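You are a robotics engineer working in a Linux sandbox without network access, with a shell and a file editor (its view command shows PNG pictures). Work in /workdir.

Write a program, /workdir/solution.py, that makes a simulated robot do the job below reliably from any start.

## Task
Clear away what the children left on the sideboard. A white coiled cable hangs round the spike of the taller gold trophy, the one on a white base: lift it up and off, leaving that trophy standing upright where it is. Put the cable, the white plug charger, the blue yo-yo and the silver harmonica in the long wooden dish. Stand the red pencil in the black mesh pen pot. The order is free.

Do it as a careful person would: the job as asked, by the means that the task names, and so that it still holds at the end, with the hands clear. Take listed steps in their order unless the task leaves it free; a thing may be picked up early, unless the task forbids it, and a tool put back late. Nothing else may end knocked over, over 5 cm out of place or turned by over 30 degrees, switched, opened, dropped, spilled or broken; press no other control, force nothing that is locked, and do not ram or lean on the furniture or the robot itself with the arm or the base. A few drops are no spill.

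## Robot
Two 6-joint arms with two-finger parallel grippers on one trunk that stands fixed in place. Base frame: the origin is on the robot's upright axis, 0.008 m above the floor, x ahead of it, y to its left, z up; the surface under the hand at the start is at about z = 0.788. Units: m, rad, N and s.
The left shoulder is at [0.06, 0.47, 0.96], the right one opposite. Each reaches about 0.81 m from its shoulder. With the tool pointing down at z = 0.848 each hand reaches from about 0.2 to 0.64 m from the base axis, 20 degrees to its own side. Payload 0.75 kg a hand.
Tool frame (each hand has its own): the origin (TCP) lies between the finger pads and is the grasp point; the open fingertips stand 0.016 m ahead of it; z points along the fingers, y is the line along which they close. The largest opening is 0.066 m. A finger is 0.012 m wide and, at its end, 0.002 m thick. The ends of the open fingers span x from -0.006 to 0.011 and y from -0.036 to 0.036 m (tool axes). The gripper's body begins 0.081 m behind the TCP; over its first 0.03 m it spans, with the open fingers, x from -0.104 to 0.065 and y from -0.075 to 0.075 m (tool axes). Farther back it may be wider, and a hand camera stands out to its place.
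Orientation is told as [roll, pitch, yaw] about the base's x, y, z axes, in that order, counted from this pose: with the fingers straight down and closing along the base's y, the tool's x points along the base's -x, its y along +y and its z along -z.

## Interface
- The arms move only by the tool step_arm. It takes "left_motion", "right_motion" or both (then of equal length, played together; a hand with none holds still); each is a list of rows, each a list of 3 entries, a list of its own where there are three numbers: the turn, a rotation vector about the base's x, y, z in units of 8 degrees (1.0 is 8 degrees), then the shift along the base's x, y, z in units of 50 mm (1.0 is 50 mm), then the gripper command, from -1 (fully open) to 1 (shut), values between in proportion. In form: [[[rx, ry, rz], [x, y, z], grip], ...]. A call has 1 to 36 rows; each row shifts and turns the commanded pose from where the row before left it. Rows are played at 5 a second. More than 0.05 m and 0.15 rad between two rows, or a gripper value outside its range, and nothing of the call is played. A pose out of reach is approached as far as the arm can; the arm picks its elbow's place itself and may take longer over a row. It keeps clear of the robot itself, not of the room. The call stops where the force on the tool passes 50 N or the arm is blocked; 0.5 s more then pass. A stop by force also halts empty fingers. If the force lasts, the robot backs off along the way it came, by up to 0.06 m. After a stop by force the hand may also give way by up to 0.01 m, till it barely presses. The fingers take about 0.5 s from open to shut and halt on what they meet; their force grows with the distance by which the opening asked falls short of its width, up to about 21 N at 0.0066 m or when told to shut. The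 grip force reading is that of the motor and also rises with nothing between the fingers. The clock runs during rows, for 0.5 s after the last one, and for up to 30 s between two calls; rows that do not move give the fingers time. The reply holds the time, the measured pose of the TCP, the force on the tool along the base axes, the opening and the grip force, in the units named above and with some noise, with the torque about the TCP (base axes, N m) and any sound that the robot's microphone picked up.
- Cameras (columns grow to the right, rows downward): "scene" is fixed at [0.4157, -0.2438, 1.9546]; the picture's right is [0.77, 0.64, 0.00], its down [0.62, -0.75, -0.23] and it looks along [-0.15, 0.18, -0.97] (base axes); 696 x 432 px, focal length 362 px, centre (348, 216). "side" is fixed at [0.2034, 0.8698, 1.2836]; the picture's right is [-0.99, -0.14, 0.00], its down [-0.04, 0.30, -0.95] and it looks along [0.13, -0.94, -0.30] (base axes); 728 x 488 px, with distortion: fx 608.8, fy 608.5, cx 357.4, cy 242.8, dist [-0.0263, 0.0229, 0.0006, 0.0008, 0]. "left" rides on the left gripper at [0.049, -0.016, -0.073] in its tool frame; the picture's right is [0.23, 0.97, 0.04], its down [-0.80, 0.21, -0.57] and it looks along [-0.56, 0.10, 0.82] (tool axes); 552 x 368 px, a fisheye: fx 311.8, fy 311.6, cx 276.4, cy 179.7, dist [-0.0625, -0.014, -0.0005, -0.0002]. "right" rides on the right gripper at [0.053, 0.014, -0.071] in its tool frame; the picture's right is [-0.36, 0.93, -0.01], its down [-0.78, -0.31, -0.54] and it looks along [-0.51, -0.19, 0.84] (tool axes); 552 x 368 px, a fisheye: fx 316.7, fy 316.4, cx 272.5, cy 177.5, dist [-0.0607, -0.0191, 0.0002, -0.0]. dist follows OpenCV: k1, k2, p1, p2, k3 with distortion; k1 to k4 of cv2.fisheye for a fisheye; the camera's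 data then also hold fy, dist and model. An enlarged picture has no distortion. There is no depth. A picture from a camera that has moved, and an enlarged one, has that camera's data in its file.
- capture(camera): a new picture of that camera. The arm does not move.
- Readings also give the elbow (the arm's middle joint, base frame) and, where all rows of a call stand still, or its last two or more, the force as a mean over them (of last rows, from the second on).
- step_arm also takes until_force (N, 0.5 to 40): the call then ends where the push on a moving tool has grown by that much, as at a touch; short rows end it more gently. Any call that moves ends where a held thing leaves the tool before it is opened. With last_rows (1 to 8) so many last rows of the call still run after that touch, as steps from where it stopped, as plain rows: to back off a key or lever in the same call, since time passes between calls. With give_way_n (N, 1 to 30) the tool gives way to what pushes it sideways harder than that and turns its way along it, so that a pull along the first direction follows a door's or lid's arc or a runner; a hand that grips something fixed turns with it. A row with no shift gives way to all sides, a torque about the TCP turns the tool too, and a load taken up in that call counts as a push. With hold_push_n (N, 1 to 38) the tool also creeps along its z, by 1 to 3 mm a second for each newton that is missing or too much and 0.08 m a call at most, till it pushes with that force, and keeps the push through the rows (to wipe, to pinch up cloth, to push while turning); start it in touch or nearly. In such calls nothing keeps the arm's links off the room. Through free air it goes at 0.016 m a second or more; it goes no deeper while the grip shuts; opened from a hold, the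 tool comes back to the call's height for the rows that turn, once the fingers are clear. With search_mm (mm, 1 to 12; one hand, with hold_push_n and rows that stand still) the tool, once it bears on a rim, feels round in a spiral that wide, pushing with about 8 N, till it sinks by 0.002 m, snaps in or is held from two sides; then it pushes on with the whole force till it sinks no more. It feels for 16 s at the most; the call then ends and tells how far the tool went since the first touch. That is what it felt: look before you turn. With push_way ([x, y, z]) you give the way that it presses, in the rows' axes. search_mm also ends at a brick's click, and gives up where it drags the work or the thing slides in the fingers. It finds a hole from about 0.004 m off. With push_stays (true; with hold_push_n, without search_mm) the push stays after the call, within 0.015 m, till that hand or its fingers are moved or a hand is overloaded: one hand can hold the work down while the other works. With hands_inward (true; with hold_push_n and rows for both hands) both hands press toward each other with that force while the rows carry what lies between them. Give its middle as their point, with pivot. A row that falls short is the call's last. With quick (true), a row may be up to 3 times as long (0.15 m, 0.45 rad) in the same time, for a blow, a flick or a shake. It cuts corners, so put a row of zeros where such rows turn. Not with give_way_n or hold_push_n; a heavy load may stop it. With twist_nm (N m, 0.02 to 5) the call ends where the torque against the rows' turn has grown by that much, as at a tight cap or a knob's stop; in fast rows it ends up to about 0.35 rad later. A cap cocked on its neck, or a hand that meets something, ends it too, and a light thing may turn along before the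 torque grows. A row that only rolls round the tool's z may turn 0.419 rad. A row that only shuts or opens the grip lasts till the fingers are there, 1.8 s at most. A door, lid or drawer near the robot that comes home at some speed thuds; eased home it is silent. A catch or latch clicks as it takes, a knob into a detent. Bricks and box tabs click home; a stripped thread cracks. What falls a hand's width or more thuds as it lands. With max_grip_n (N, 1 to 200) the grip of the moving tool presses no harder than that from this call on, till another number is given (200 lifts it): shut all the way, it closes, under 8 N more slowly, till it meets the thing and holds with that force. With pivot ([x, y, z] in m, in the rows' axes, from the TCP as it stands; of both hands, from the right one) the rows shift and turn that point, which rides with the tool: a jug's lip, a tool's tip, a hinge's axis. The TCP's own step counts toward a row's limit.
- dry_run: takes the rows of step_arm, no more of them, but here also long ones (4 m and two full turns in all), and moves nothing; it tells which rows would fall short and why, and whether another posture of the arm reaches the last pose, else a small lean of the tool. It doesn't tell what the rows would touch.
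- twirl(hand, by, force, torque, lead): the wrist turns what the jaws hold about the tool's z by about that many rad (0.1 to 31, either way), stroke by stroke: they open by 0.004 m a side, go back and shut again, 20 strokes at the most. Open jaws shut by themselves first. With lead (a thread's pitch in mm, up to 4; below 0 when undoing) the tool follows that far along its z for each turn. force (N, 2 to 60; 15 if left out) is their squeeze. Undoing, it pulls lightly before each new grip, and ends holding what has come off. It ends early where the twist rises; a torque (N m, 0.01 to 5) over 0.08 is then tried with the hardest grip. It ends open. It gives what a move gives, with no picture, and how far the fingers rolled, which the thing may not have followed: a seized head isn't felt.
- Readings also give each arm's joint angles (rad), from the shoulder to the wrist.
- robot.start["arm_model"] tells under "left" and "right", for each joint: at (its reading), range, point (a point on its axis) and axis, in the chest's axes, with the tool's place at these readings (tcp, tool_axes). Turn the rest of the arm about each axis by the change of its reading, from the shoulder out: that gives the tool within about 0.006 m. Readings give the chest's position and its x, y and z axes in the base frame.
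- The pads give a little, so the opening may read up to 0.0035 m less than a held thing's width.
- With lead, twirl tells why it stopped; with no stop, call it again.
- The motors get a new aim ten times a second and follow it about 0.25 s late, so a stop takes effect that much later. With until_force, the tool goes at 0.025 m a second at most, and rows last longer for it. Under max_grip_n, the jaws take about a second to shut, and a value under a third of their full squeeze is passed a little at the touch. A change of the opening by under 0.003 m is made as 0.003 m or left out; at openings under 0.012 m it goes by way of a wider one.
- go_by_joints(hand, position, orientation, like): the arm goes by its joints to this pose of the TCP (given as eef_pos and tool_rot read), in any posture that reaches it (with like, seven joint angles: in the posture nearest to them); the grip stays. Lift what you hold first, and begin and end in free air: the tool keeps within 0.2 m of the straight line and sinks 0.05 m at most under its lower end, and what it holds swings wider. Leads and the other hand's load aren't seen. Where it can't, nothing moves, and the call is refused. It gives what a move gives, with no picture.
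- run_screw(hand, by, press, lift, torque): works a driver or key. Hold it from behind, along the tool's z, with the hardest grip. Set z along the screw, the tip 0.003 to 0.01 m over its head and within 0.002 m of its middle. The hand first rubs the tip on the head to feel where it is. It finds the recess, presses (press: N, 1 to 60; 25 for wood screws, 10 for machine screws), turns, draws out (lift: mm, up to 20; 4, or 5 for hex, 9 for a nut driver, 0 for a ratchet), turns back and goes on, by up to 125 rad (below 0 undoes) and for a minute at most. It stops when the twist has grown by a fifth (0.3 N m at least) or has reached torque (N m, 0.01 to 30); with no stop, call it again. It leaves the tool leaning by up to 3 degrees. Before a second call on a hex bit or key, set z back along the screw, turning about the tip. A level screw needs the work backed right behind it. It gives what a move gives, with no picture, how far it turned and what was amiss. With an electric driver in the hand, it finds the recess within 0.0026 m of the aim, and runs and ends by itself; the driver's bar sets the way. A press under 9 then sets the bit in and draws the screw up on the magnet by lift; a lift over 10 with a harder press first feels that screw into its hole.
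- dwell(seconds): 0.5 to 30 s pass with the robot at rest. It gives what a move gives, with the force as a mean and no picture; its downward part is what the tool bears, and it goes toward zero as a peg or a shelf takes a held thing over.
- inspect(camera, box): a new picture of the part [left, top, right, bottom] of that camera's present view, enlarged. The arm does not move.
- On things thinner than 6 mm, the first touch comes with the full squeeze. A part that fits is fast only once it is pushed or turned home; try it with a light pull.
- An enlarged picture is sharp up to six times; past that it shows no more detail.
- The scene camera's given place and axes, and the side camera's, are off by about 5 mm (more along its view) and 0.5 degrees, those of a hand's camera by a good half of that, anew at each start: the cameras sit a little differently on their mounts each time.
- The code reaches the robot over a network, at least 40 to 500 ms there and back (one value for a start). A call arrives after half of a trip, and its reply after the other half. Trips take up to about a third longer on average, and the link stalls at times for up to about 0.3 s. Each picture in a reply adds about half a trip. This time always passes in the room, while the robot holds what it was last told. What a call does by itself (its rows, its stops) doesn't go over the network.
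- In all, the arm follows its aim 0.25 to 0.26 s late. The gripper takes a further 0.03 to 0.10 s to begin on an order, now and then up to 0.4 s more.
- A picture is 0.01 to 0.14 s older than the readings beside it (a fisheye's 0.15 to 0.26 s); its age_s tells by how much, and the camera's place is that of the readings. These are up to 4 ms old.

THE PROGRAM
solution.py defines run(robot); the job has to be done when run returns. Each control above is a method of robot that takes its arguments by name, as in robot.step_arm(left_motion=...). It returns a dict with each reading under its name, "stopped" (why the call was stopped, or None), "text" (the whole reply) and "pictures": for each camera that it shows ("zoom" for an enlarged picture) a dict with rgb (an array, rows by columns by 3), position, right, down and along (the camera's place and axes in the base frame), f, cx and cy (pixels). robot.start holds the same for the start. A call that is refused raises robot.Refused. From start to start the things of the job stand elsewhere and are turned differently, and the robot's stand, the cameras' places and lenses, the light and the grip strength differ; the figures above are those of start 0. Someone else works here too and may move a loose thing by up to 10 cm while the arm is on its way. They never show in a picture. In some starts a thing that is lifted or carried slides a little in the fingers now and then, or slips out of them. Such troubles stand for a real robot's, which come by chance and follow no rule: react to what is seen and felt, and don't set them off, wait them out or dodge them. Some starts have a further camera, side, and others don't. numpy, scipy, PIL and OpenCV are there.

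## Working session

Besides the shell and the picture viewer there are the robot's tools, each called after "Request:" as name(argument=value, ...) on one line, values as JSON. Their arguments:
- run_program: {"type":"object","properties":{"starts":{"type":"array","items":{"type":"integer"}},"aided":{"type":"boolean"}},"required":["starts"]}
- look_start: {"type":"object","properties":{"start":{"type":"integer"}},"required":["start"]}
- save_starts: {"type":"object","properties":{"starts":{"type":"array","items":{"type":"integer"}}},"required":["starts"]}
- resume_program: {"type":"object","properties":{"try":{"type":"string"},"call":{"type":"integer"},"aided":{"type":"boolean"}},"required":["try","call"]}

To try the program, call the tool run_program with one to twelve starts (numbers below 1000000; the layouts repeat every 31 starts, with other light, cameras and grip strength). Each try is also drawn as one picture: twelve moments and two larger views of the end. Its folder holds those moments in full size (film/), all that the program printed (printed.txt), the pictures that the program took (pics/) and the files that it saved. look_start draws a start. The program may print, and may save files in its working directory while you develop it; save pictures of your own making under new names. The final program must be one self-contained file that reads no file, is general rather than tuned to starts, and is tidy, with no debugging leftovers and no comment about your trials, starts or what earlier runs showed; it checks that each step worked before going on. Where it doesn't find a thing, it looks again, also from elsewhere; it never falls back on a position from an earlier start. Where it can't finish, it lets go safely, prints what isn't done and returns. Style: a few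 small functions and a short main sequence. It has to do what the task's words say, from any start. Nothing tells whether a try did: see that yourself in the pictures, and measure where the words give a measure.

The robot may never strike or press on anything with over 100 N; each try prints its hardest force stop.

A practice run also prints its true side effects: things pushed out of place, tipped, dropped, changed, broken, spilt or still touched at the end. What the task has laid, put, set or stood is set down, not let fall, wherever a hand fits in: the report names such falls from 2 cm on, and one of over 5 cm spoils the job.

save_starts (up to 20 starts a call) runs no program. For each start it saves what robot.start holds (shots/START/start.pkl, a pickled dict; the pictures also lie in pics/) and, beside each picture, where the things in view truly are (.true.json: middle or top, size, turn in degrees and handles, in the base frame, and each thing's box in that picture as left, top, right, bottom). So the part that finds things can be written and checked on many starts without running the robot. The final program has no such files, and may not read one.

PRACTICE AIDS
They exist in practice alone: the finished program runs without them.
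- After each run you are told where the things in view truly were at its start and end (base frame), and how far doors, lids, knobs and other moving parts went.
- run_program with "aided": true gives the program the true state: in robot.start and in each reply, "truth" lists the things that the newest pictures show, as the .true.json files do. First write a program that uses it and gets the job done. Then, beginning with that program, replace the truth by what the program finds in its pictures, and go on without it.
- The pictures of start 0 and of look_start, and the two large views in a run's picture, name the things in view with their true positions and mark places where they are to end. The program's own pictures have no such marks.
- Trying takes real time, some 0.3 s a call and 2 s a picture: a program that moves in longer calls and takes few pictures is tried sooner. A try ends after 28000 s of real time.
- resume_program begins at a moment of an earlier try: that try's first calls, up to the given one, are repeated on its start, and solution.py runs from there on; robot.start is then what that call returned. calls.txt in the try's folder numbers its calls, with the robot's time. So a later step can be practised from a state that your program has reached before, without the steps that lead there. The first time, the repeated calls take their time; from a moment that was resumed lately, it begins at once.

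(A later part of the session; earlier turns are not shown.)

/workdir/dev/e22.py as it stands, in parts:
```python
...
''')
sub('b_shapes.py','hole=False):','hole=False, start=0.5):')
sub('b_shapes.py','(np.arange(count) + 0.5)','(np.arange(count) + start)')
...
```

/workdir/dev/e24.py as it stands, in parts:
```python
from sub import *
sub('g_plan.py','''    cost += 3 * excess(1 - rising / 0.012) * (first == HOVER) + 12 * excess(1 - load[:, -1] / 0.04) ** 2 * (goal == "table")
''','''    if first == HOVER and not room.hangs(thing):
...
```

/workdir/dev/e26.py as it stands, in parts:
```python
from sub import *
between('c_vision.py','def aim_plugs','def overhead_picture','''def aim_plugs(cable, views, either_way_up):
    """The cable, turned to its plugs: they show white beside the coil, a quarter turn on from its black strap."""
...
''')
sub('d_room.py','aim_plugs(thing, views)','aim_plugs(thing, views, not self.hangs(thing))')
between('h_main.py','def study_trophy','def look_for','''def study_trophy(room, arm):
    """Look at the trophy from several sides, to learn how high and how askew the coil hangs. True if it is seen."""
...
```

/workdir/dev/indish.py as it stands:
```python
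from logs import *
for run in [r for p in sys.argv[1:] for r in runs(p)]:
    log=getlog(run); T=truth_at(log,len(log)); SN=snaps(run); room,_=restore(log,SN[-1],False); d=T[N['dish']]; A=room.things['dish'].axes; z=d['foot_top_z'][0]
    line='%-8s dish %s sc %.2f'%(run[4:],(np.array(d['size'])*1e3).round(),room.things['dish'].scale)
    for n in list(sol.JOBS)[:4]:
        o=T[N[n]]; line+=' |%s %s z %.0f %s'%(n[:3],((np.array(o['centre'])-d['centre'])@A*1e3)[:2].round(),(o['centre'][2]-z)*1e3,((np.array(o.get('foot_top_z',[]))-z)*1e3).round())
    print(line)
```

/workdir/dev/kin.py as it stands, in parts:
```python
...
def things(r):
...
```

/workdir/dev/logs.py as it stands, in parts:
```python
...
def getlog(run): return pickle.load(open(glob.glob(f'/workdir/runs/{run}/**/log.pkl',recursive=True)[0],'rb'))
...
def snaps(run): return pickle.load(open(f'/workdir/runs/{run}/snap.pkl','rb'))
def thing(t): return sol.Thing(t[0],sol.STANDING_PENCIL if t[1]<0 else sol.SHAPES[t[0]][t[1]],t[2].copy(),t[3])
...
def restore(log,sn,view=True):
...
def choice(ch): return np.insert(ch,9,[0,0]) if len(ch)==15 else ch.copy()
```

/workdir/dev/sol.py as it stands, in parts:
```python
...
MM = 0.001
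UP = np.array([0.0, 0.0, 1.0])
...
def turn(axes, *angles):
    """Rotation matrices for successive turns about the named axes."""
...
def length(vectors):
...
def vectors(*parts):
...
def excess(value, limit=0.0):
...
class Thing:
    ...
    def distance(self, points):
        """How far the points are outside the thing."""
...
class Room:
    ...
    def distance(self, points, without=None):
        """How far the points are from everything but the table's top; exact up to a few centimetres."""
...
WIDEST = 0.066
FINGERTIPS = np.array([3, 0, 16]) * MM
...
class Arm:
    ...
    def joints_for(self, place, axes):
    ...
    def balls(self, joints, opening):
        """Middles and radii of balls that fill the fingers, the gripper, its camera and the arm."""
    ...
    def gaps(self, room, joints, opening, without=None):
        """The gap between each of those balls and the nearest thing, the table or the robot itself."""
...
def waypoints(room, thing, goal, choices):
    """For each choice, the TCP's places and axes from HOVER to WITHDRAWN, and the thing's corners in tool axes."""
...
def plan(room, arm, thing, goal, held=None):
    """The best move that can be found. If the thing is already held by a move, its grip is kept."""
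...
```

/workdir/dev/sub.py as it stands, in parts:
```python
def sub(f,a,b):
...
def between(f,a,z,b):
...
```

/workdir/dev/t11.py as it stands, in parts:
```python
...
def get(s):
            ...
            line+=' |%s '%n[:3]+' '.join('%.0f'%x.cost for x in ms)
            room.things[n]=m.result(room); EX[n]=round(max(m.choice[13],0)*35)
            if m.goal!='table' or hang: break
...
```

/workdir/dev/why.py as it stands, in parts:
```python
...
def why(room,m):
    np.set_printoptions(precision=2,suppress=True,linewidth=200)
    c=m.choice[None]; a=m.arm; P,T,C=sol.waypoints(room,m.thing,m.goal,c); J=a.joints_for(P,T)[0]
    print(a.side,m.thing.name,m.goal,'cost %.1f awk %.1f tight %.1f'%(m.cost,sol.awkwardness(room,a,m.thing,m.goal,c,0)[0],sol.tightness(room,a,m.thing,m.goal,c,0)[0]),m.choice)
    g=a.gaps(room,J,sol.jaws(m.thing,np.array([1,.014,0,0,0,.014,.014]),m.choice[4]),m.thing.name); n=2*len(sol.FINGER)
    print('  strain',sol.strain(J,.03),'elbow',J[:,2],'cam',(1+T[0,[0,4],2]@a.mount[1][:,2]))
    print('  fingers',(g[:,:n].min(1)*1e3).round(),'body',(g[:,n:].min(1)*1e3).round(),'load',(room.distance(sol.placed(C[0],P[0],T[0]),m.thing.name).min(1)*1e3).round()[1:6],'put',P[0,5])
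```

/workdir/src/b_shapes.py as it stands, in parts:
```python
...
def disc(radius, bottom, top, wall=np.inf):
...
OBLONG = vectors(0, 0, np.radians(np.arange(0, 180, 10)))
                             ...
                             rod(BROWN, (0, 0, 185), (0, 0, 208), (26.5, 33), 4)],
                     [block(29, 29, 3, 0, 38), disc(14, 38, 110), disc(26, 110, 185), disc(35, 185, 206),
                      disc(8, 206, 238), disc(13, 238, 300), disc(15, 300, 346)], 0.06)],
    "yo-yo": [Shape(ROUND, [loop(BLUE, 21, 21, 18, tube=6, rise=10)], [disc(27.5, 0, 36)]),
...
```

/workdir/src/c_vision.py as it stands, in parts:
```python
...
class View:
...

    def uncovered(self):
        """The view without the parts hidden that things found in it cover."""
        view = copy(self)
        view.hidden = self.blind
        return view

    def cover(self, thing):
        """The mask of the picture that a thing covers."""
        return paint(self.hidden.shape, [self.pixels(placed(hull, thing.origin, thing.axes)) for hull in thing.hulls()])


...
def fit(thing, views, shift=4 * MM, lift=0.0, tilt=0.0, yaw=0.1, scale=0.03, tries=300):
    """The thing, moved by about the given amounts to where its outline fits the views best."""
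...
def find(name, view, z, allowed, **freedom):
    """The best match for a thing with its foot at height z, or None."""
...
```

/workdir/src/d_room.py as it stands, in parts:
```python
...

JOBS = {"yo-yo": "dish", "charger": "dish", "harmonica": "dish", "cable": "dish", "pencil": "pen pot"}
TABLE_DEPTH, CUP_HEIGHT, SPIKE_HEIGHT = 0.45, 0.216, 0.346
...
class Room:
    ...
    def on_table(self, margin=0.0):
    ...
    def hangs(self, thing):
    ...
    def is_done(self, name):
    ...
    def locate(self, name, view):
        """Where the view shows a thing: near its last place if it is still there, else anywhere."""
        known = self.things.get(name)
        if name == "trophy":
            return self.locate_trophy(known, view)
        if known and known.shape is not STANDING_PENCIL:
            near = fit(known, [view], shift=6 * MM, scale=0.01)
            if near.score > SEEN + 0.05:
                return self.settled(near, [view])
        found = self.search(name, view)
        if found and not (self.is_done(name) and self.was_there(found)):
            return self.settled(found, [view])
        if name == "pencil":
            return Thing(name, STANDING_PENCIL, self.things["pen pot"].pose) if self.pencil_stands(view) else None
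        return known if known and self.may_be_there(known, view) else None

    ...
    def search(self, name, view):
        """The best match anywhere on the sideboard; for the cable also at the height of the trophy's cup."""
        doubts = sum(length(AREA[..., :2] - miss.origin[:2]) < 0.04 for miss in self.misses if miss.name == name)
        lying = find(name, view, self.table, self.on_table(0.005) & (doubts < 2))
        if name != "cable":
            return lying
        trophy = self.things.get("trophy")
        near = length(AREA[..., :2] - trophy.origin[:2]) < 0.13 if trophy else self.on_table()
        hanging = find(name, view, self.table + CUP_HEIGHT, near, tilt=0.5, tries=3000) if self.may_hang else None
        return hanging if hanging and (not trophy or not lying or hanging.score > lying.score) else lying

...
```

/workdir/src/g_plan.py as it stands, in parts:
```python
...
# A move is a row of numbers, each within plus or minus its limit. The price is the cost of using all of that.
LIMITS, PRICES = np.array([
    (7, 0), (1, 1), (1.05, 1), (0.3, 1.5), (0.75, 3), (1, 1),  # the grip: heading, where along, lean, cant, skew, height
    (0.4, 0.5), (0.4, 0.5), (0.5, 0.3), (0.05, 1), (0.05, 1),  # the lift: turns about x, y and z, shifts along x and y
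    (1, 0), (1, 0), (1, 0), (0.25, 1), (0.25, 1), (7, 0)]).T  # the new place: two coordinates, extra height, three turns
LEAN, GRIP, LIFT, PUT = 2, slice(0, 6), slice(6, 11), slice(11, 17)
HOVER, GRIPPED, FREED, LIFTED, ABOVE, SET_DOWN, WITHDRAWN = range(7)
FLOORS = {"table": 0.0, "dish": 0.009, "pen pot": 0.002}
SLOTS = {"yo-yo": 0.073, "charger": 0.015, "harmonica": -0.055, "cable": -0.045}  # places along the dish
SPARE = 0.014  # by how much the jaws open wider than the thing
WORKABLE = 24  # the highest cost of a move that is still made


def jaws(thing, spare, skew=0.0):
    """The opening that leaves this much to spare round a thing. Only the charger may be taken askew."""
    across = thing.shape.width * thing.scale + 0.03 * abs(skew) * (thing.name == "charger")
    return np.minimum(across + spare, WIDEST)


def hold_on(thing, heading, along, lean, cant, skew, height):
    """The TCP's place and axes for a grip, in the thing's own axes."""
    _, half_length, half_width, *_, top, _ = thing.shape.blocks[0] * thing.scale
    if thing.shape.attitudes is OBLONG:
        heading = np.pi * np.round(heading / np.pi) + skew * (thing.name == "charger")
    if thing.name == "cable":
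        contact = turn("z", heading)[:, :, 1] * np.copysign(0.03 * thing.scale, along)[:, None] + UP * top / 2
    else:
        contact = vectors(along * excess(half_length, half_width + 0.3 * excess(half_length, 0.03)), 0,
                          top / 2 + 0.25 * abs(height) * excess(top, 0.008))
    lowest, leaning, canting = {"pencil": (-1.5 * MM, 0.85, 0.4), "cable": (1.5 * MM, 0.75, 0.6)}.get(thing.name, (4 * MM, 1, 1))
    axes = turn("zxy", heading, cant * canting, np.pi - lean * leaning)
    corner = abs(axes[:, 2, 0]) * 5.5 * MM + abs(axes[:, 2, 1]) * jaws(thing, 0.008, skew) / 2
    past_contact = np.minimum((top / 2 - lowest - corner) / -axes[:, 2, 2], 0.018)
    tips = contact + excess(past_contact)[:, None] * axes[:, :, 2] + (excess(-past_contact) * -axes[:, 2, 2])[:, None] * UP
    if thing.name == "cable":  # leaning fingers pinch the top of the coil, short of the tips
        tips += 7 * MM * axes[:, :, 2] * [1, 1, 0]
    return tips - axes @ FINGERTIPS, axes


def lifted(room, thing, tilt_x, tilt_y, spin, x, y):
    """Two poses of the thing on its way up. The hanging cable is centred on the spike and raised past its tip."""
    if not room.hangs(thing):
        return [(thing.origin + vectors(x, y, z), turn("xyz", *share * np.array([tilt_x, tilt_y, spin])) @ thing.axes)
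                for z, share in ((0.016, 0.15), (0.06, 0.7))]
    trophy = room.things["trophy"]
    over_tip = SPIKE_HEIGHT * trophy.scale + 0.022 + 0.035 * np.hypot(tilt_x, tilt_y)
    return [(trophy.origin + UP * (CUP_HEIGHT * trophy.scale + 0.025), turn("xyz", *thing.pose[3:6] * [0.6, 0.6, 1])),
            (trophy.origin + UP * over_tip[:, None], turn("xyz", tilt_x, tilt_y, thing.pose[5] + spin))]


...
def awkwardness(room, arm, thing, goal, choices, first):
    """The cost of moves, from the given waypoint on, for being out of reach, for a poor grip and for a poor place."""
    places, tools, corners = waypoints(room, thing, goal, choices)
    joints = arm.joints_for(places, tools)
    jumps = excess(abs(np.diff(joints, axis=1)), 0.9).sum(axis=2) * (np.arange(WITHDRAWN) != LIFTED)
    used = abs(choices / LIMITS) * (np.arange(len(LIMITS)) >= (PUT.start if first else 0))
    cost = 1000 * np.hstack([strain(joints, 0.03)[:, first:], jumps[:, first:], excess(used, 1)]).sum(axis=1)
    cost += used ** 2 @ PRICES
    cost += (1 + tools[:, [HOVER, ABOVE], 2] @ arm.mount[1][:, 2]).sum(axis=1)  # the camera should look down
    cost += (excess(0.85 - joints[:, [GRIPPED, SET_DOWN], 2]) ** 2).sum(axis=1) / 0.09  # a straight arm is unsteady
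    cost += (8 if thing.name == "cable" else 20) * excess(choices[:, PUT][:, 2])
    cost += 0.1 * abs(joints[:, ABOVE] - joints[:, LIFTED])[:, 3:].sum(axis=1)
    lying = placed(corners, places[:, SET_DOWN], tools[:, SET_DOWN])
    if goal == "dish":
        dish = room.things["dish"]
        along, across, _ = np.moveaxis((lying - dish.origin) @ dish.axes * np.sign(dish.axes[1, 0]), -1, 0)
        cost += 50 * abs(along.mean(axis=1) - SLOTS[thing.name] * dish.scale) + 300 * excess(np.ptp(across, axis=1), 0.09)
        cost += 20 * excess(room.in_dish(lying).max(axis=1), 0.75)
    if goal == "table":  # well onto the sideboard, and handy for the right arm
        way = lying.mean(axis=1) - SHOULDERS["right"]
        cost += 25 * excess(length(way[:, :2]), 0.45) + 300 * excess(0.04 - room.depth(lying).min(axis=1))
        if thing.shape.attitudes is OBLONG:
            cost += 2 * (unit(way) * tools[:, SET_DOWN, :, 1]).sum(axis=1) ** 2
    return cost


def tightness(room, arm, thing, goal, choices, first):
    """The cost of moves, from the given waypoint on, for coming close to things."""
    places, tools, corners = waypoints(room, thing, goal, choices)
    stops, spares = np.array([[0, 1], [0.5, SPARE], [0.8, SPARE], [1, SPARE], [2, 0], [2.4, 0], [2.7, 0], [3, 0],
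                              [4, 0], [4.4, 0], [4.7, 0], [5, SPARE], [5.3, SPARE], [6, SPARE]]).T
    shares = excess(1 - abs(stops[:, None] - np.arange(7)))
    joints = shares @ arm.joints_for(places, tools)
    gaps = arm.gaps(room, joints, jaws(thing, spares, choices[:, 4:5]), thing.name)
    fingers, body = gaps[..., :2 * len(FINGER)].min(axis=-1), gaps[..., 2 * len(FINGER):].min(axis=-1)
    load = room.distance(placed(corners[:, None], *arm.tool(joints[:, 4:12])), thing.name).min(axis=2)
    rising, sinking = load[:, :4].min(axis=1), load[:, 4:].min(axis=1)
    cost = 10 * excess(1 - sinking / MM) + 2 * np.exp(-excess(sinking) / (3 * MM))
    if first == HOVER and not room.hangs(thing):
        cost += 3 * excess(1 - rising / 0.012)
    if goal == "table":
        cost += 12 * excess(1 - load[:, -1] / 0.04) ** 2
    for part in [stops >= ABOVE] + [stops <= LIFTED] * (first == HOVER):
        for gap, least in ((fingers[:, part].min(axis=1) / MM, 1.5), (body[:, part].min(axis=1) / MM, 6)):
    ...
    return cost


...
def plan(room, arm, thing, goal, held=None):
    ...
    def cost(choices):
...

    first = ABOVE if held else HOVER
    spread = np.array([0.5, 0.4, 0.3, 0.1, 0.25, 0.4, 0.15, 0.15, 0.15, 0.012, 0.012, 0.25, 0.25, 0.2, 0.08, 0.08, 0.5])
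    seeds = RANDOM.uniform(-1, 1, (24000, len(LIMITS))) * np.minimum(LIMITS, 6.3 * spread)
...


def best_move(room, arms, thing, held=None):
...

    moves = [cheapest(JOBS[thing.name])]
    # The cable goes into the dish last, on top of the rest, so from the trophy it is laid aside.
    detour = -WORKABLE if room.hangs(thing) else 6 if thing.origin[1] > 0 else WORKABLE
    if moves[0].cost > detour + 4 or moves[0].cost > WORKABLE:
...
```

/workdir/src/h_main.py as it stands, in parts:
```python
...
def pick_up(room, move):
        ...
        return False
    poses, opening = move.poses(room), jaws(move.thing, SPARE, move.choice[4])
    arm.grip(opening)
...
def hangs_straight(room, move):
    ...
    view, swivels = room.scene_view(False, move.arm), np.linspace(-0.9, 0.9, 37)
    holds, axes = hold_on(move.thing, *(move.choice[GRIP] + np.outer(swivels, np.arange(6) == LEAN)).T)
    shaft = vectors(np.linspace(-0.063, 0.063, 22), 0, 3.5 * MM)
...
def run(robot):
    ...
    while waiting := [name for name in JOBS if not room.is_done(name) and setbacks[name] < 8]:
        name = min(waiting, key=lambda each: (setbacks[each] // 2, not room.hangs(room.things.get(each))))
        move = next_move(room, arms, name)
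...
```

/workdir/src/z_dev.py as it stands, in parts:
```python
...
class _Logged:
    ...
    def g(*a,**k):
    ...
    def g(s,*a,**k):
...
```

```bash
cd /workdir/dev && python3 t26.py 008 009 010 012; python3 indish.py 012 009_start13; python3 v25.py 012_start59 012_start49 012_start48 012_start40 012_start39 012_start37 012_start22 012_start33 012_start32 012_start30; cat v25.py
```

```text
008_start0 | 132: max 89 n>3 30 | 8: max 0 n>3 0 | 127: max 1 n>3 0
008_start3 | 134: max 19 n>3 24 | 6: max 0 n>3 0 | 95: max 17 n>3 19
008_start6 | 120: max 31 n>3 100 | 122: max 30 n>3 106 | 44: max 0 n>3 0
008_start9 | 197: max 18 n>3 24 | 6: max 0 n>3 0 | 196: max 19 n>3 17
009_start4 | 65: max 107 n>3 17 | 18: max 30 n>3 16 | 101: max 0 n>3 0 | 99: max 17 n>3 8
009_start7 | 68: max 22 n>3 18 | 132: max 0 n>3 0 | 37: max 92 n>3 27
009_start12 | 73: max 25 n>3 19 | 123: max 128 n>3 17 | 180: max 0 n>3 0
009_start13 | 68: max 28 n>3 26 | 14: max 0 n>3 0
010_start21 | 74: max 88 n>3 53 | 120: max 0 n>3 0 | 37: max 31 n>3 4
010_start22 | 68: max 25 n>3 18 | 131: max 0 n>3 0 | 66: max 0 n>3 0
010_start23 | 67: max 22 n>3 17 | 105: max 0 n>3 0 | 37: max 18 n>3 13
010_start25 | 69: max 25 n>3 23 | 132: max 0 n>3 0 | 40: max 2 n>3 0
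010_start26 | 65: max 27 n>3 25 | 95: max 0 n>3 0 | 36: max 19 n>3 13
012_start22 | 67: max 25 n>3 18 | 119: max 0 n>3 0 | 38: max 0 n>3 0
012_start37 | 71: max 29 n>3 60 | 101: max 0 n>3 0 | 42: max 26 n>3 27
012_start39 | 65: max 91 n>3 17 | 122: max 0 n>3 0 | 39: max 33 n>3 34
012_start40 | 63: max 17 n>3 24 | 113: max 0 n>3 0 | 35: max 18 n>3 10
012_start48 | 64: max 21 n>3 15 | 105: max 0 n>3 0 | 93: max 94 n>3 80
012_start49 | 78: max 17 n>3 22 | 147: max 0 n>3 0 | 38: max 16 n>3 2
012_start59 | 82: max 90 n>3 22 | 115: max 18 n>3 1 | 169: max 31 n>3 129
012_start65 | 68: max 24 n>3 19 | 90: max 0 n>3 0 | 68: max 0 n>3 0
start16  dish [281. 127.  45.] sc 0.94 |yo- [71. -8.] z 27 [ 8. 47.] |cha [10.  1.] z 21 [ 8. 34.] |har [-47.   9.] z 19 [ 8. 29.] |cab [-40. -12.] z 38 [29. 48.]
start22  dish [304. 138.  48.] sc 1.01 |yo- [72.  9.] z 27 [ 9. 44.] |cha [ 8. -2.] z 21 [ 9. 33.] |har [-55.   7.] z 20 [ 9. 30.] |cab [-62.  13.] z 36 []
start30  dish [288. 130.  46.] sc 0.95 |yo- [76.  4.] z 26 [ 8. 43.] |cha [ 13. -20.] z 21 [ 8. 34.] |har [-43.   4.] z 20 [ 8. 31.] |cab [-49. -14.] z 39 [29. 50.]
start32  dish [304. 138.  48.] sc 1.02 |yo- [69. 16.] z 26 [ 9. 43.] |cha [  8. -14.] z 22 [ 9. 35.] |har [-52.   8.] z 19 [ 9. 30.] |cab [-54. -12.] z 39 [27. 51.]
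start33  dish [285. 129.  45.] sc 0.95 |yo- [67.  1.] z 28 [ 8. 47.] |cha [14.  2.] z 20 [ 8. 32.] |har [-47.   7.] z 19 [ 8. 29.] |cab [-52. -14.] z 37 [28. 46.]
start37  dish [290. 132.  46.] sc 0.97 |yo- [74.  6.] z 25 [ 8. 42.] |cha [17. -3.] z 21 [ 8. 34.] |har [-49.  -4.] z 19 [ 8. 29.] |cab [-60.   9.] z 32 []
start39  dish [303. 137.  48.] sc 1.01 |yo- [70. 13.] z 26 [ 9. 43.] |cha [14.  3.] z 20 [ 9. 32.] |har [-51.   2.] z 20 [ 9. 31.] |cab [-58.  10.] z 35 []
start40  dish [293. 133.  47.] sc 0.98 |yo- [73.  7.] z 27 [ 8. 45.] |cha [ 3. 13.] z 20 [ 8. 33.] |har [-48.  -5.] z 19 [ 8. 29.] |cab [-33.  -3.] z 36 []
start48  dish [304. 138.  48.] sc 1.03 |yo- [75. -2.] z 26 [ 9. 43.] |cha [-2.  1.] z 22 [ 9. 34.] |har [-55.  -8.] z 27 [ 9. 45.] |cab [-23.   6.] z 45 []
start49  dish [281. 127.  45.] sc 0.94 |yo- [68.  9.] z 26 [ 9. 43.] |cha [17. 12.] z 20 [ 9. 32.] |har [-38.  -9.] z 19 [ 9. 29.] |cab [-25.   7.] z 36 []
start59  dish [291. 132.  46.] sc 0.98 |yo- [68.  3.] z 27 [ 8. 45.] |cha [-1. 17.] z 21 [ 8. 33.] |har [-51.  -8.] z 19 [ 8. 30.] |cab [-62.   8.] z 36 []
start65  dish [310. 141.  49.] sc 1.05 |yo- [ 76. -13.] z 27 [10. 45.] |cha [353. -84.] z 12 [ 0. 24.] |har [-53.   8.] z 20 [10. 30.] |cab [-22. -15.] z 29 []
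start13  dish [305. 138.  49.] sc 1.02 |yo- [339. 431.] z 18 [ 0. 36.] |cha [248. 131.] z 13 [ 0. 26.] |har [ 56. 302.] z 10 [ 0. 20.] |cab [ 43. 210.] z 6 []
from logs import *
ims=[];lab=[]
for run in sys.argv[1:]:
    r=run.rstrip('Q'); log=getlog(r); sn=[s for s in snaps(r) if s['tag']=='survey'][-1]
    room,arms=restore(log,sn); ims.append(crop(room.view,[],truth_at(log,len(log))['coiled cable']['centre'],.085,280,False)); lab.append(run)
cv2.imwrite('../view/m1.png',montage(ims,6,lab))
```

View /workdir/view/m1.png

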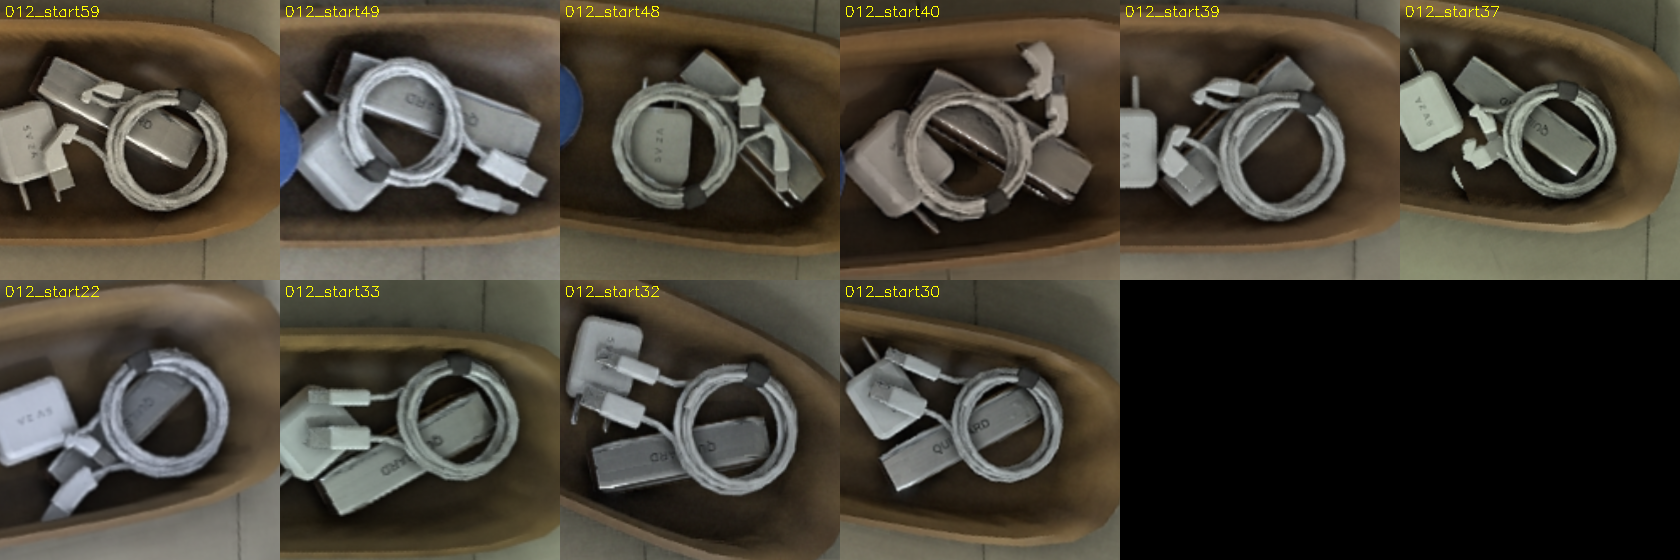

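```bash
cd /workdir/dev && cp -r ../src /tmp/src_012 && cat > e27.py <<'E'
from sub import *
sub('b_shapes.py','''disc(35, 185, 206),
                      disc(8, 206, 238),''','''disc(35, 185, 206),
                      disc(35, 206, 214, wall=5), disc(8, 206, 238),''')
sub('d_room.py','JOBS = {"yo-yo": "dish", "charger": "dish", "harmonica": "dish", "cable": "dish", "pencil": "pen pot"}',
 'JOBS = {"cable": "dish", "yo-yo": "dish", "charger": "dish", "harmonica": "dish", "pencil": "pen pot"}')
sub('d_room.py','near = fit(known, [view], shift=6 * MM, scale=0.01)','near = fit(known, [view.uncovered() if self.is_done(name) else view], shift=6 * MM, scale=0.01)')
sub('d_room.py','''        lying = find(name, view, self.table, self.on_table(0.005) & (doubts < 2))
        if name != "cable":
''','''        allowed = self.on_table(0.005) & (doubts < 2)
        lying = find(name, view, self.table, allowed)
        if not lying and "dish" in self.things:  # it may lie partly under the dish's rim
            lying = find(name, view.hiding(view.hidden | view.cover(self.things["dish"])), self.table, allowed)
        if name != "cable":
''')
between('c_vision.py','    def uncovered','    def cover','''    def hiding(self, mask):
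        view = copy(self)
        view.hidden = mask
        return view

    def uncovered(self):
        """The view without the parts hidden that things found in it cover."""
        return self.hiding(self.blind)

''')
between('g_plan.py','LIMITS, PRICES =','def lifted','''LIMITS, PRICES = np.array([
    (7, 0), (1, 1), (1.05, 1), (0.3, 1.5), (1, 1),  # the grip: heading, where along, lean, cant, height
    (0.4, 0.5), (0.4, 0.5), (0.5, 0.3), (0.05, 1), (0.05, 1),  # the lift: turns about x, y and z, shifts along x and y
    (1, 0), (1, 0), (1, 0), (0.25, 1), (0.25, 1), (7, 0)]).T  # the new place: two coordinates, extra height, three turns
LEAN, GRIP, LIFT, PUT = 2, slice(0, 5), slice(5, 10), slice(10, 16)
HOVER, GRIPPED, FREED, LIFTED, ABOVE, SET_DOWN, WITHDRAWN = range(7)
FLOORS = {"table": 0.0, "dish": 0.009, "pen pot": 0.002}
SLOTS = {"cable": -0.01, "yo-yo": 0.082, "charger": -0.09, "harmonica": -0.01}  # places along the dish
SPARE = 0.014  # by how much the jaws open wider than the thing
WORKABLE = 24  # the highest cost of a move that is still made


def jaws(thing, spare, heading):
    """The opening that leaves this much to spare round a thing. Only the charger may be taken from any side."""
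    _, half_length, half_width, corner, *_ = thing.shape.blocks[0]
    askew = 2 * (corner + (half_length - corner) * abs(np.sin(heading)) + (half_width - corner) * abs(np.cos(heading)))
    return np.minimum(np.where(thing.name == "charger", askew, thing.shape.width) * thing.scale + spare, WIDEST)


def hold_on(thing, heading, along, lean, cant, height):
    """The TCP's place and axes for a grip, in the thing's own axes."""
    _, half_length, half_width, *_, top, _ = thing.shape.blocks[0] * thing.scale
    lowest, leaning, canting = {"pencil": (-1.5 * MM, 0.85, 0.4), "cable": (1.5 * MM, 0.75, 0.6)}.get(thing.name, (4 * MM, 1, 1))
    if thing.name == "charger":  # by its ends it is taken above the pins
        lowest = np.where(abs(np.sin(heading)) > 0.8, thing.shape.blocks[1][5] * thing.scale + MM, lowest)
        along = along * excess(1 - 3 * abs(np.sin(heading)))
    elif thing.shape.attitudes is OBLONG:
        heading = np.pi * np.round(heading / np.pi)
    if thing.name == "cable":
        contact = turn("z", heading)[:, :, 1] * np.copysign(0.03 * thing.scale, along)[:, None] + UP * top / 2
    else:
        contact = vectors(along * excess(half_length, half_width + 0.3 * excess(half_length, 0.03)), 0,
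                          top / 2 + 0.25 * abs(height) * excess(top, 0.008 + excess(lowest, 4 * MM)))
    axes = turn("zxy", heading, cant * canting, np.pi - lean * leaning)
    corner = abs(axes[:, 2, 0]) * 5.5 * MM + abs(axes[:, 2, 1]) * jaws(thing, 0.008, heading) / 2
    past_contact = np.minimum((top / 2 - lowest - corner) / -axes[:, 2, 2], 0.018)
    tips = contact + excess(past_contact)[:, None] * axes[:, :, 2] + (excess(-past_contact) * -axes[:, 2, 2])[:, None] * UP
    if thing.name == "cable":  # leaning fingers pinch the top of the coil, short of the tips
        tips += 7 * MM * axes[:, :, 2] * [1, 1, 0]
    return tips - axes @ FINGERTIPS, axes


''')
sub('g_plan.py','''    cost += (8 if thing.name == "cable" else 20) * excess(choices[:, PUT][:, 2])
''','''    cost += (6 if thing.name == "harmonica" else 20) * excess(choices[:, PUT][:, 2])
    if thing.name == "charger":  # held near its corners, it is squeezed out
        askew = abs(np.sin(choices[:, 0]))
        cost += np.interp(askew, [0.1, 0.45, 0.6, 0.9, 0.985, 1], [0, 3, 40, 40, 5, 4]) + 20 * (askew * used[:, 3]) ** 2
''')
between('g_plan.py','''        dish = room.things["dish"]
        along, across''','''        cost += 20 * excess(room.in_dish''','''        dish = room.things["dish"]
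        slot = dish.origin + dish.axes[:, 0] * np.sign(dish.axes[1, 0]) * dish.scale * SLOTS[thing.name]
        if thing.name == "harmonica" and room.is_done("cable"):  # the floor is full, so it goes on top of the coil
            slot = room.things["cable"].origin
        cost += 80 * length((lying.mean(axis=1) - slot)[:, :2]) + 300 * excess(np.ptp(lying @ dish.axes[:, 1], axis=1), 0.09)
''')
sub('g_plan.py','jaws(thing, spares, choices[:, 4:5])','jaws(thing, spares, choices[:, :1])')
sub('g_plan.py','[0.5, 0.4, 0.3, 0.1, 0.25, 0.4, 0.15,','[0.5, 0.4, 0.3, 0.1, 0.4, 0.15,')
sub('g_plan.py','    # The cable goes into the dish last, on top of the rest, so from the trophy it is laid aside.\n','    # The grip that takes the cable off the trophy is too flat for the dish, so it is laid aside and gripped anew.\n')
sub('h_main.py','jaws(move.thing, SPARE, move.choice[4])','jaws(move.thing, SPARE, move.choice[0])')
sub('h_main.py','np.arange(6) == LEAN','np.arange(GRIP.stop) == LEAN')
sub('h_main.py','key=lambda each: (setbacks[each] // 2, not room.hangs(room.things.get(each))))','key=lambda each: setbacks[each] // 2)')
E
python3 e27.py; ./build.sh
sed -i 's/m.choice\[4\])/m.choice[0])/' why.py
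sed -i 's/^def choice.*/def choice(ch): return np.delete(ch,4) if len(ch)==17 else ch.copy()/' logs.py
sed -i "s/m.choice\[13\]/m.choice[12]/" t11.py; time ./both.sh t11.py
```

```text
    [('cab', [19.0, 1.0], 182, 0), ('yo-', [81.0, -1.0], 192, 0), ('cha', [-80.0, 11.0], 266, 0), ('har', [19.0, 2.0], 231, 13)]
0  |cab 36 4127 9 3909 |cab 37 1 |yo- 23 3 |cha 39 5 |har 188 3 |pen 1237 2 64s
    [('cab', [-38.0, -6.0], 14, 0), ('yo-', [83.0, -1.0], 238, 0), ('cha', [-73.0, 5.0], 209, 0), ('har', [-39.0, -6.0], 179, 16)]
1  |cab 42 7519 5 7328 |cab 20 1 |yo- 11 1081 1 898 |yo- 11 3 |cha 26 146 1 123 |cha 24 4 |har 15 5 |pen 2 2 95s
    [('cab', [20.0, 2.0], 184, 0), ('yo-', [83.0, -0.0], 211, 0), ('cha', [-82.0, -13.0], 99, 0), ('har', [16.0, 4.0], 218, 10)]
2  |cab 44 3256 11 3341 |cab 17 2 |yo- 10 3 |cha 33 4 |har 12 4 |pen 5 2 74s
    [('cab', [-43.0, -2.0], 3, 0), ('yo-', [83.0, 2.0], 203, 0), ('cha', [-90.0, 9.0], 323, 0), ('har', [-44.0, -2.0], 347, 15)]
3  |cab 11 1172 12 1020 |cab 12 3 |yo- 6 2 |cha 27 24 11 22 |cha 25 6 |har 14 4 |pen 2 2 107s
    [('cab', [-40.0, -0.0], 0, 0), ('yo-', [77.0, 2.0], 56, 0), ('cha', [-74.0, 15.0], 268, 1), ('har', [-41.0, -0.0], 337, 14)]
6  |cab 11 9085 6 8947 |cab 10 1 |yo- 6 6 |cha 24 18 3 10 |cha 19 6 |har 1547 5 |pen 1411 2 82s
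    [('cab', [20.0, -2.0], 176, 0), ('yo-', [86.0, -2.0], 169, 0), ('cha', [-88.0, 16.0], 254, 0), ('har', [20.0, -3.0], 49, 13)]
8  |cab 12 8 6 8 |cab 8 1 |yo- 8 4 |cha 28 11 15 10 |cha 22 3 |har 9 4 |pen 8 3 111s
    [('cab', [19.0, -8.0], 161, 0), ('yo-', [76.0, -1.0], 236, 0), ('cha', [-83.0, -14.0], 108, 0), ('har', [19.0, -6.0], 131, 13)]
9  |cab 2589 7223 10 6807 |cab 2920 3 |yo- 1727 5 |cha 2528 745 4 280 |cha 1827 5 |har 1106 5 |pen 233 4 34s
    [('cab', [-40.0, -4.0], 7, 0), ('yo-', [86.0, 11.0], 256, 0), ('cha', [-95.0, 17.0], 264, 0), ('har', [-42.0, -3.0], 160, 14)]
11  |cab 29 6449 8 6880 |cab 33 1 |yo- 12 6 |cha 33 129 1 121 |cha 29 4 |har 17 5 |pen 2 5 86s
    [('cab', [-40.0, 4.0], 353, 0), ('yo-', [83.0, 3.0], 227, 0), ('cha', [-88.0, -5.0], 24, 0), ('har', [-41.0, 4.0], 150, 14)]
13  |cab 2912 1508 7 986 |cab 3273 1 |yo- 2007 4 |cha 2083 6 |har 3285 4 |pen 2140 2 24s
    [('cab', [-40.0, -3.0], 5, 0), ('yo-', [84.0, 1.0], 296, 0), ('cha', [-96.0, 16.0], 270, 0), ('har', [-41.0, -3.0], 54, 13)]
14  |cab 2004 9406 7 9028 |cab 1809 1 |yo- 1368 521 2 383 |yo- 1402 3 |cha 1579 6 |har 4471 4 |pen 3944 2 26s
    [('cab', [17.0, -2.0], 175, 0), ('yo-', [79.0, 1.0], 157, 0), ('cha', [-87.0, -7.0], 38, 2), ('har', [18.0, -2.0], 137, 12)]
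18  |cab 1639 225 16 401 |cab 1208 1 |yo- 531 5 |cha 112 8 |har 319 4 |pen 1409 2 34s
    [('cab', [19.0, 0.0], 180, 0), ('yo-', [85.0, -0.0], 238, 0), ('cha', [-85.0, -12.0], 89, 0), ('har', [18.0, -0.0], 225, 13)]
28  |cab 17 397 11 740 |cab 7 3 |yo- 7 3 |cha 20 6 |har 12 4 |pen 2846 3 62s
real	8m53.478s
user	12m49.969s
sys	0m15.714s
```

```bash
cd /workdir/dev && cat > t33.py <<'E'
from logs import *
from why import why
name=sys.argv[1]; goal=sys.argv[2]
for run in sys.argv[3:]:
    log=getlog(run); SN=snaps(run); print(run)
    sn=[s for s in SN if s['tag']=='noplan' and s['name']==name] or [s for s in SN if s['tag']=='move' and s['move'][1][0]==name]
    room,arms=restore(log,sn[0],False)
    for k in range(2):
        m=min((sol.plan(room,a,room.things[name],goal) for a in arms),key=lambda m:m.cost); why(room,m)
        c=m.choice[None]; a=m.arm; P,T,C=sol.waypoints(room,m.thing,m.goal,c); J=a.joints_for(P,T)[0]
        pts,rad=a.balls(J[:4],np.full(4,.02)); g=a.gaps(room,J[:4],np.full(4,.02),name)[:,28:]; i,j=np.unravel_index(g.argmin(),g.shape); p=pts[i,j+28]
        print('  worst ball',i,j,p,{n:round(float(t.distance(p)-rad[j+28])*1e3) for n,t in room.things.items() if t.distance(p)-rad[j+28]<.03},'at',m.thing.origin)
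E
export OMP_NUM_THREADS=1; python3 t33.py cable table 012_start48 012_start59 012_start49 > /tmp/a.txt & python3 t33.py charger table 012_start65 012_start39; wait; cat /tmp/a.txt
```

```text
012_start65
left charger table cost 13.5 awk 12.0 tight 1.5 [ 1.59 -0.04  0.96 -0.   -0.06  0.   -0.02 -0.04 -0.02 -0.   -0.76  0.3  -0.33 -0.09  0.11 -0.82]
  strain [0. 0. 0. 0. 0. 0. 0.] elbow [1.23 1.17 1.23 1.24 1.39 1.41 1.29] cam [0.99 0.85]
  fingers [39. 10. 30. 26. 60. 23. 43.] body [20. 17. 26. 21. 36. 22. 32.] load [ 5. 15. 12. 47. 39.] put [0.32 0.1  0.84]
  worst ball 1 10 [0.53 0.11 0.97] {} at [0.58 0.13 0.8 ]
left charger table cost 12.5 awk 9.8 tight 2.8 [-1.51 -0.02 -0.77 -0.02 -0.02  0.03 -0.03  0.05 -0.02 -0.01 -0.54  0.23 -0.17 -0.05  0.14 -0.88]
  strain [0. 0. 0. 0. 0. 0. 0.] elbow [1.08 1.04 1.07 1.   1.16 1.19 1.06] cam [0.02 0.  ]
  fingers [30.  8. 26. 21. 69. 34. 70.] body [23.  7. 23. 26. 24. 19. 19.] load [ 5. 13. 12. 46. 38.] put [0.35 0.07 0.84]
  worst ball 1 21 [0.35 0.16 1.03] {'trophy': 7} at [0.58 0.13 0.8 ]
012_start39
right charger table cost 10.9 awk 8.2 tight 2.7 [ 1.57  0.01  0.57 -0.09  0.11  0.03 -0.02 -0.01  0.   -0.    0.47 -0.98 -0.37  0.    0.07 -1.23]
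  strain [0. 0. 0. 0. 0. 0. 0.] elbow [0.81 0.6  0.61 0.59 2.05 2.08 2.11] cam [0.65 0.59]
  fingers [32.  2. 15. 44. 73. 33. 66.] body [31. 19. 20. 20. 61. 49. 54.] load [29. 19. 28. 67. 67.] put [ 0.48 -0.34  0.84]
  worst ball 1 4 [0.41 0.09 0.91] {'trophy': 19} at [0.49 0.09 0.8 ]
right charger table cost 11.7 awk 8.9 tight 2.7 [ 1.57 -0.02  0.58 -0.09  0.16  0.04  0.    0.11 -0.   -0.   -0.12 -0.9  -0.47 -0.04 -0.06  1.43]
  strain [0. 0. 0. 0. 0. 0. 0.] elbow [0.83 0.62 0.63 0.59 1.51 1.54 1.39] cam [0.66 0.59]
  fingers [32.  2. 15. 45. 59. 33. 79.] body [30. 19. 22. 25. 55. 47. 51.] load [29. 20. 29. 43. 43.] put [ 0.41 -0.32  0.84]
  worst ball 1 4 [0.41 0.09 0.91] {'trophy': 19} at [0.49 0.09 0.8 ]
012_start48
left cable table cost 22.0 awk 6.3 tight 15.7 [ 3.5  -0.27  0.91  0.3  -0.13  0.16 -0.29 -0.1   0.    0.01 -0.5  -0.33 -0.09  0.1   0.    1.54]
  strain [0. 0. 0. 0. 0. 0. 0.] elbow [0.59 0.86 0.75 0.57 0.92 0.95 1.1 ] cam [1.   0.66]
  fingers [ 6. -2.  8. 39. 43. 17. 61.] body [21.  7. 15. 51. 21. 25. 20.] load [-2. 19. 30. 37. 37.] put [ 0.36 -0.12  0.82]
  worst ball 1 0 [0.6  0.23 1.07] {} at [0.57 0.36 1.02]
left cable table cost 20.5 awk 4.0 tight 16.5 [ 0.42  0.03 -0.95 -0.3   0.    0.03 -0.15 -0.26 -0.    0.   -0.54 -0.32 -0.04  0.05  0.05  1.91]
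  strain [0. 0. 0. 0. 0. 0. 0.] elbow [0.58 0.85 0.75 0.57 0.79 0.82 0.98] cam [0.07 0.  ]
  fingers [ 7. -3.  8. 35. 28. 18. 43.] body [17. 11. 20. 55. 27. 18. 18.] load [-2. 19. 30. 38. 38.] put [ 0.36 -0.13  0.82]
  worst ball 1 9 [0.6  0.23 1.05] {} at [0.57 0.36 1.02]
012_start59
left cable table cost 30.0 awk 8.8 tight 21.2 [ 0.32  0.05  1.05 -0.3   0.09 -0.07 -0.06 -0.11 -0.   -0.   -0.81  0.25 -0.78  0.12  0.15 -0.75]
  strain [0. 0. 0. 0. 0. 0. 0.] elbow [1.36 1.35 1.28 0.85 2.08 2.11 2.15] cam [0.86 0.66]
  fingers [ 7. -4.  1. 29. 63. 31. 74.] body [43.  6. 14. 70. 57. 29. 37.] load [ 2. 13. 30. 37. 35.] put [0.33 0.11 0.82]
  worst ball 1 9 [0.48 0.19 1.07] {} at [0.53 0.08 1.01]
left cable table cost 25.7 awk 4.4 tight 21.3 [ 0.34  0.04  1.05 -0.3  -0.   -0.01 -0.03 -0.22 -0.   -0.   -0.34 -0.39 -0.08  0.07 -0.   -1.31]
  strain [0. 0. 0. 0. 0. 0. 0.] elbow [1.35 1.34 1.28 0.73 1.02 1.03 1.22] cam [0.86 0.78]
  fingers [ 6. -4.  1. 28. 47. 22. 58.] body [42.  8. 14. 64. 23. 21. 22.] load [ 2. 13. 29. 36. 39.] put [ 0.41 -0.12  0.81]
  worst ball 1 9 [0.47 0.19 1.07] {} at [0.53 0.08 1.01]
012_start49
left cable table cost 16.1 awk 6.2 tight 9.8 [-0.55 -0.04 -1.05  0.3  -0.04 -0.13 -0.06 -0.04 -0.    0.   -0.52  0.04 -0.22  0.15  0.11  3.12]
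  strain [0. 0. 0. 0. 0. 0. 0.] elbow [1.67 1.67 1.59 1.28 1.73 1.74 1.82] cam [0.08 0.04]
  fingers [11. -1.  1. 31. 57. 24. 66.] body [60. 28. 26. 86. 43. 27. 37.] load [ 1. 19. 29. 54. 39.] put [0.39 0.04 0.82]
  worst ball 2 8 [0.42 0.13 1.12] {'trophy': 26} at [0.48 0.11 1.01]
left cable table cost 16.3 awk 4.8 tight 11.5 [-0.47 -0.02 -1.05  0.3   0.09 -0.09 -0.06 -0.18  0.   -0.   -0.07 -0.35 -0.01  0.13  0.16 -3.4 ]
  strain [0. 0. 0. 0. 0. 0. 0.] elbow [1.66 1.67 1.59 1.25 0.72 0.75 0.95] cam [0.08 0.06]
  fingers [11. -1.  2. 30. 54. 16. 58.] body [60. 28. 26. 85. 36. 29. 25.] load [ 1. 19. 29. 44. 25.] put [ 0.46 -0.1   0.81]
  worst ball 2 8 [0.42 0.13 1.12] {'trophy': 26} at [0.48 0.11 1.01]
```

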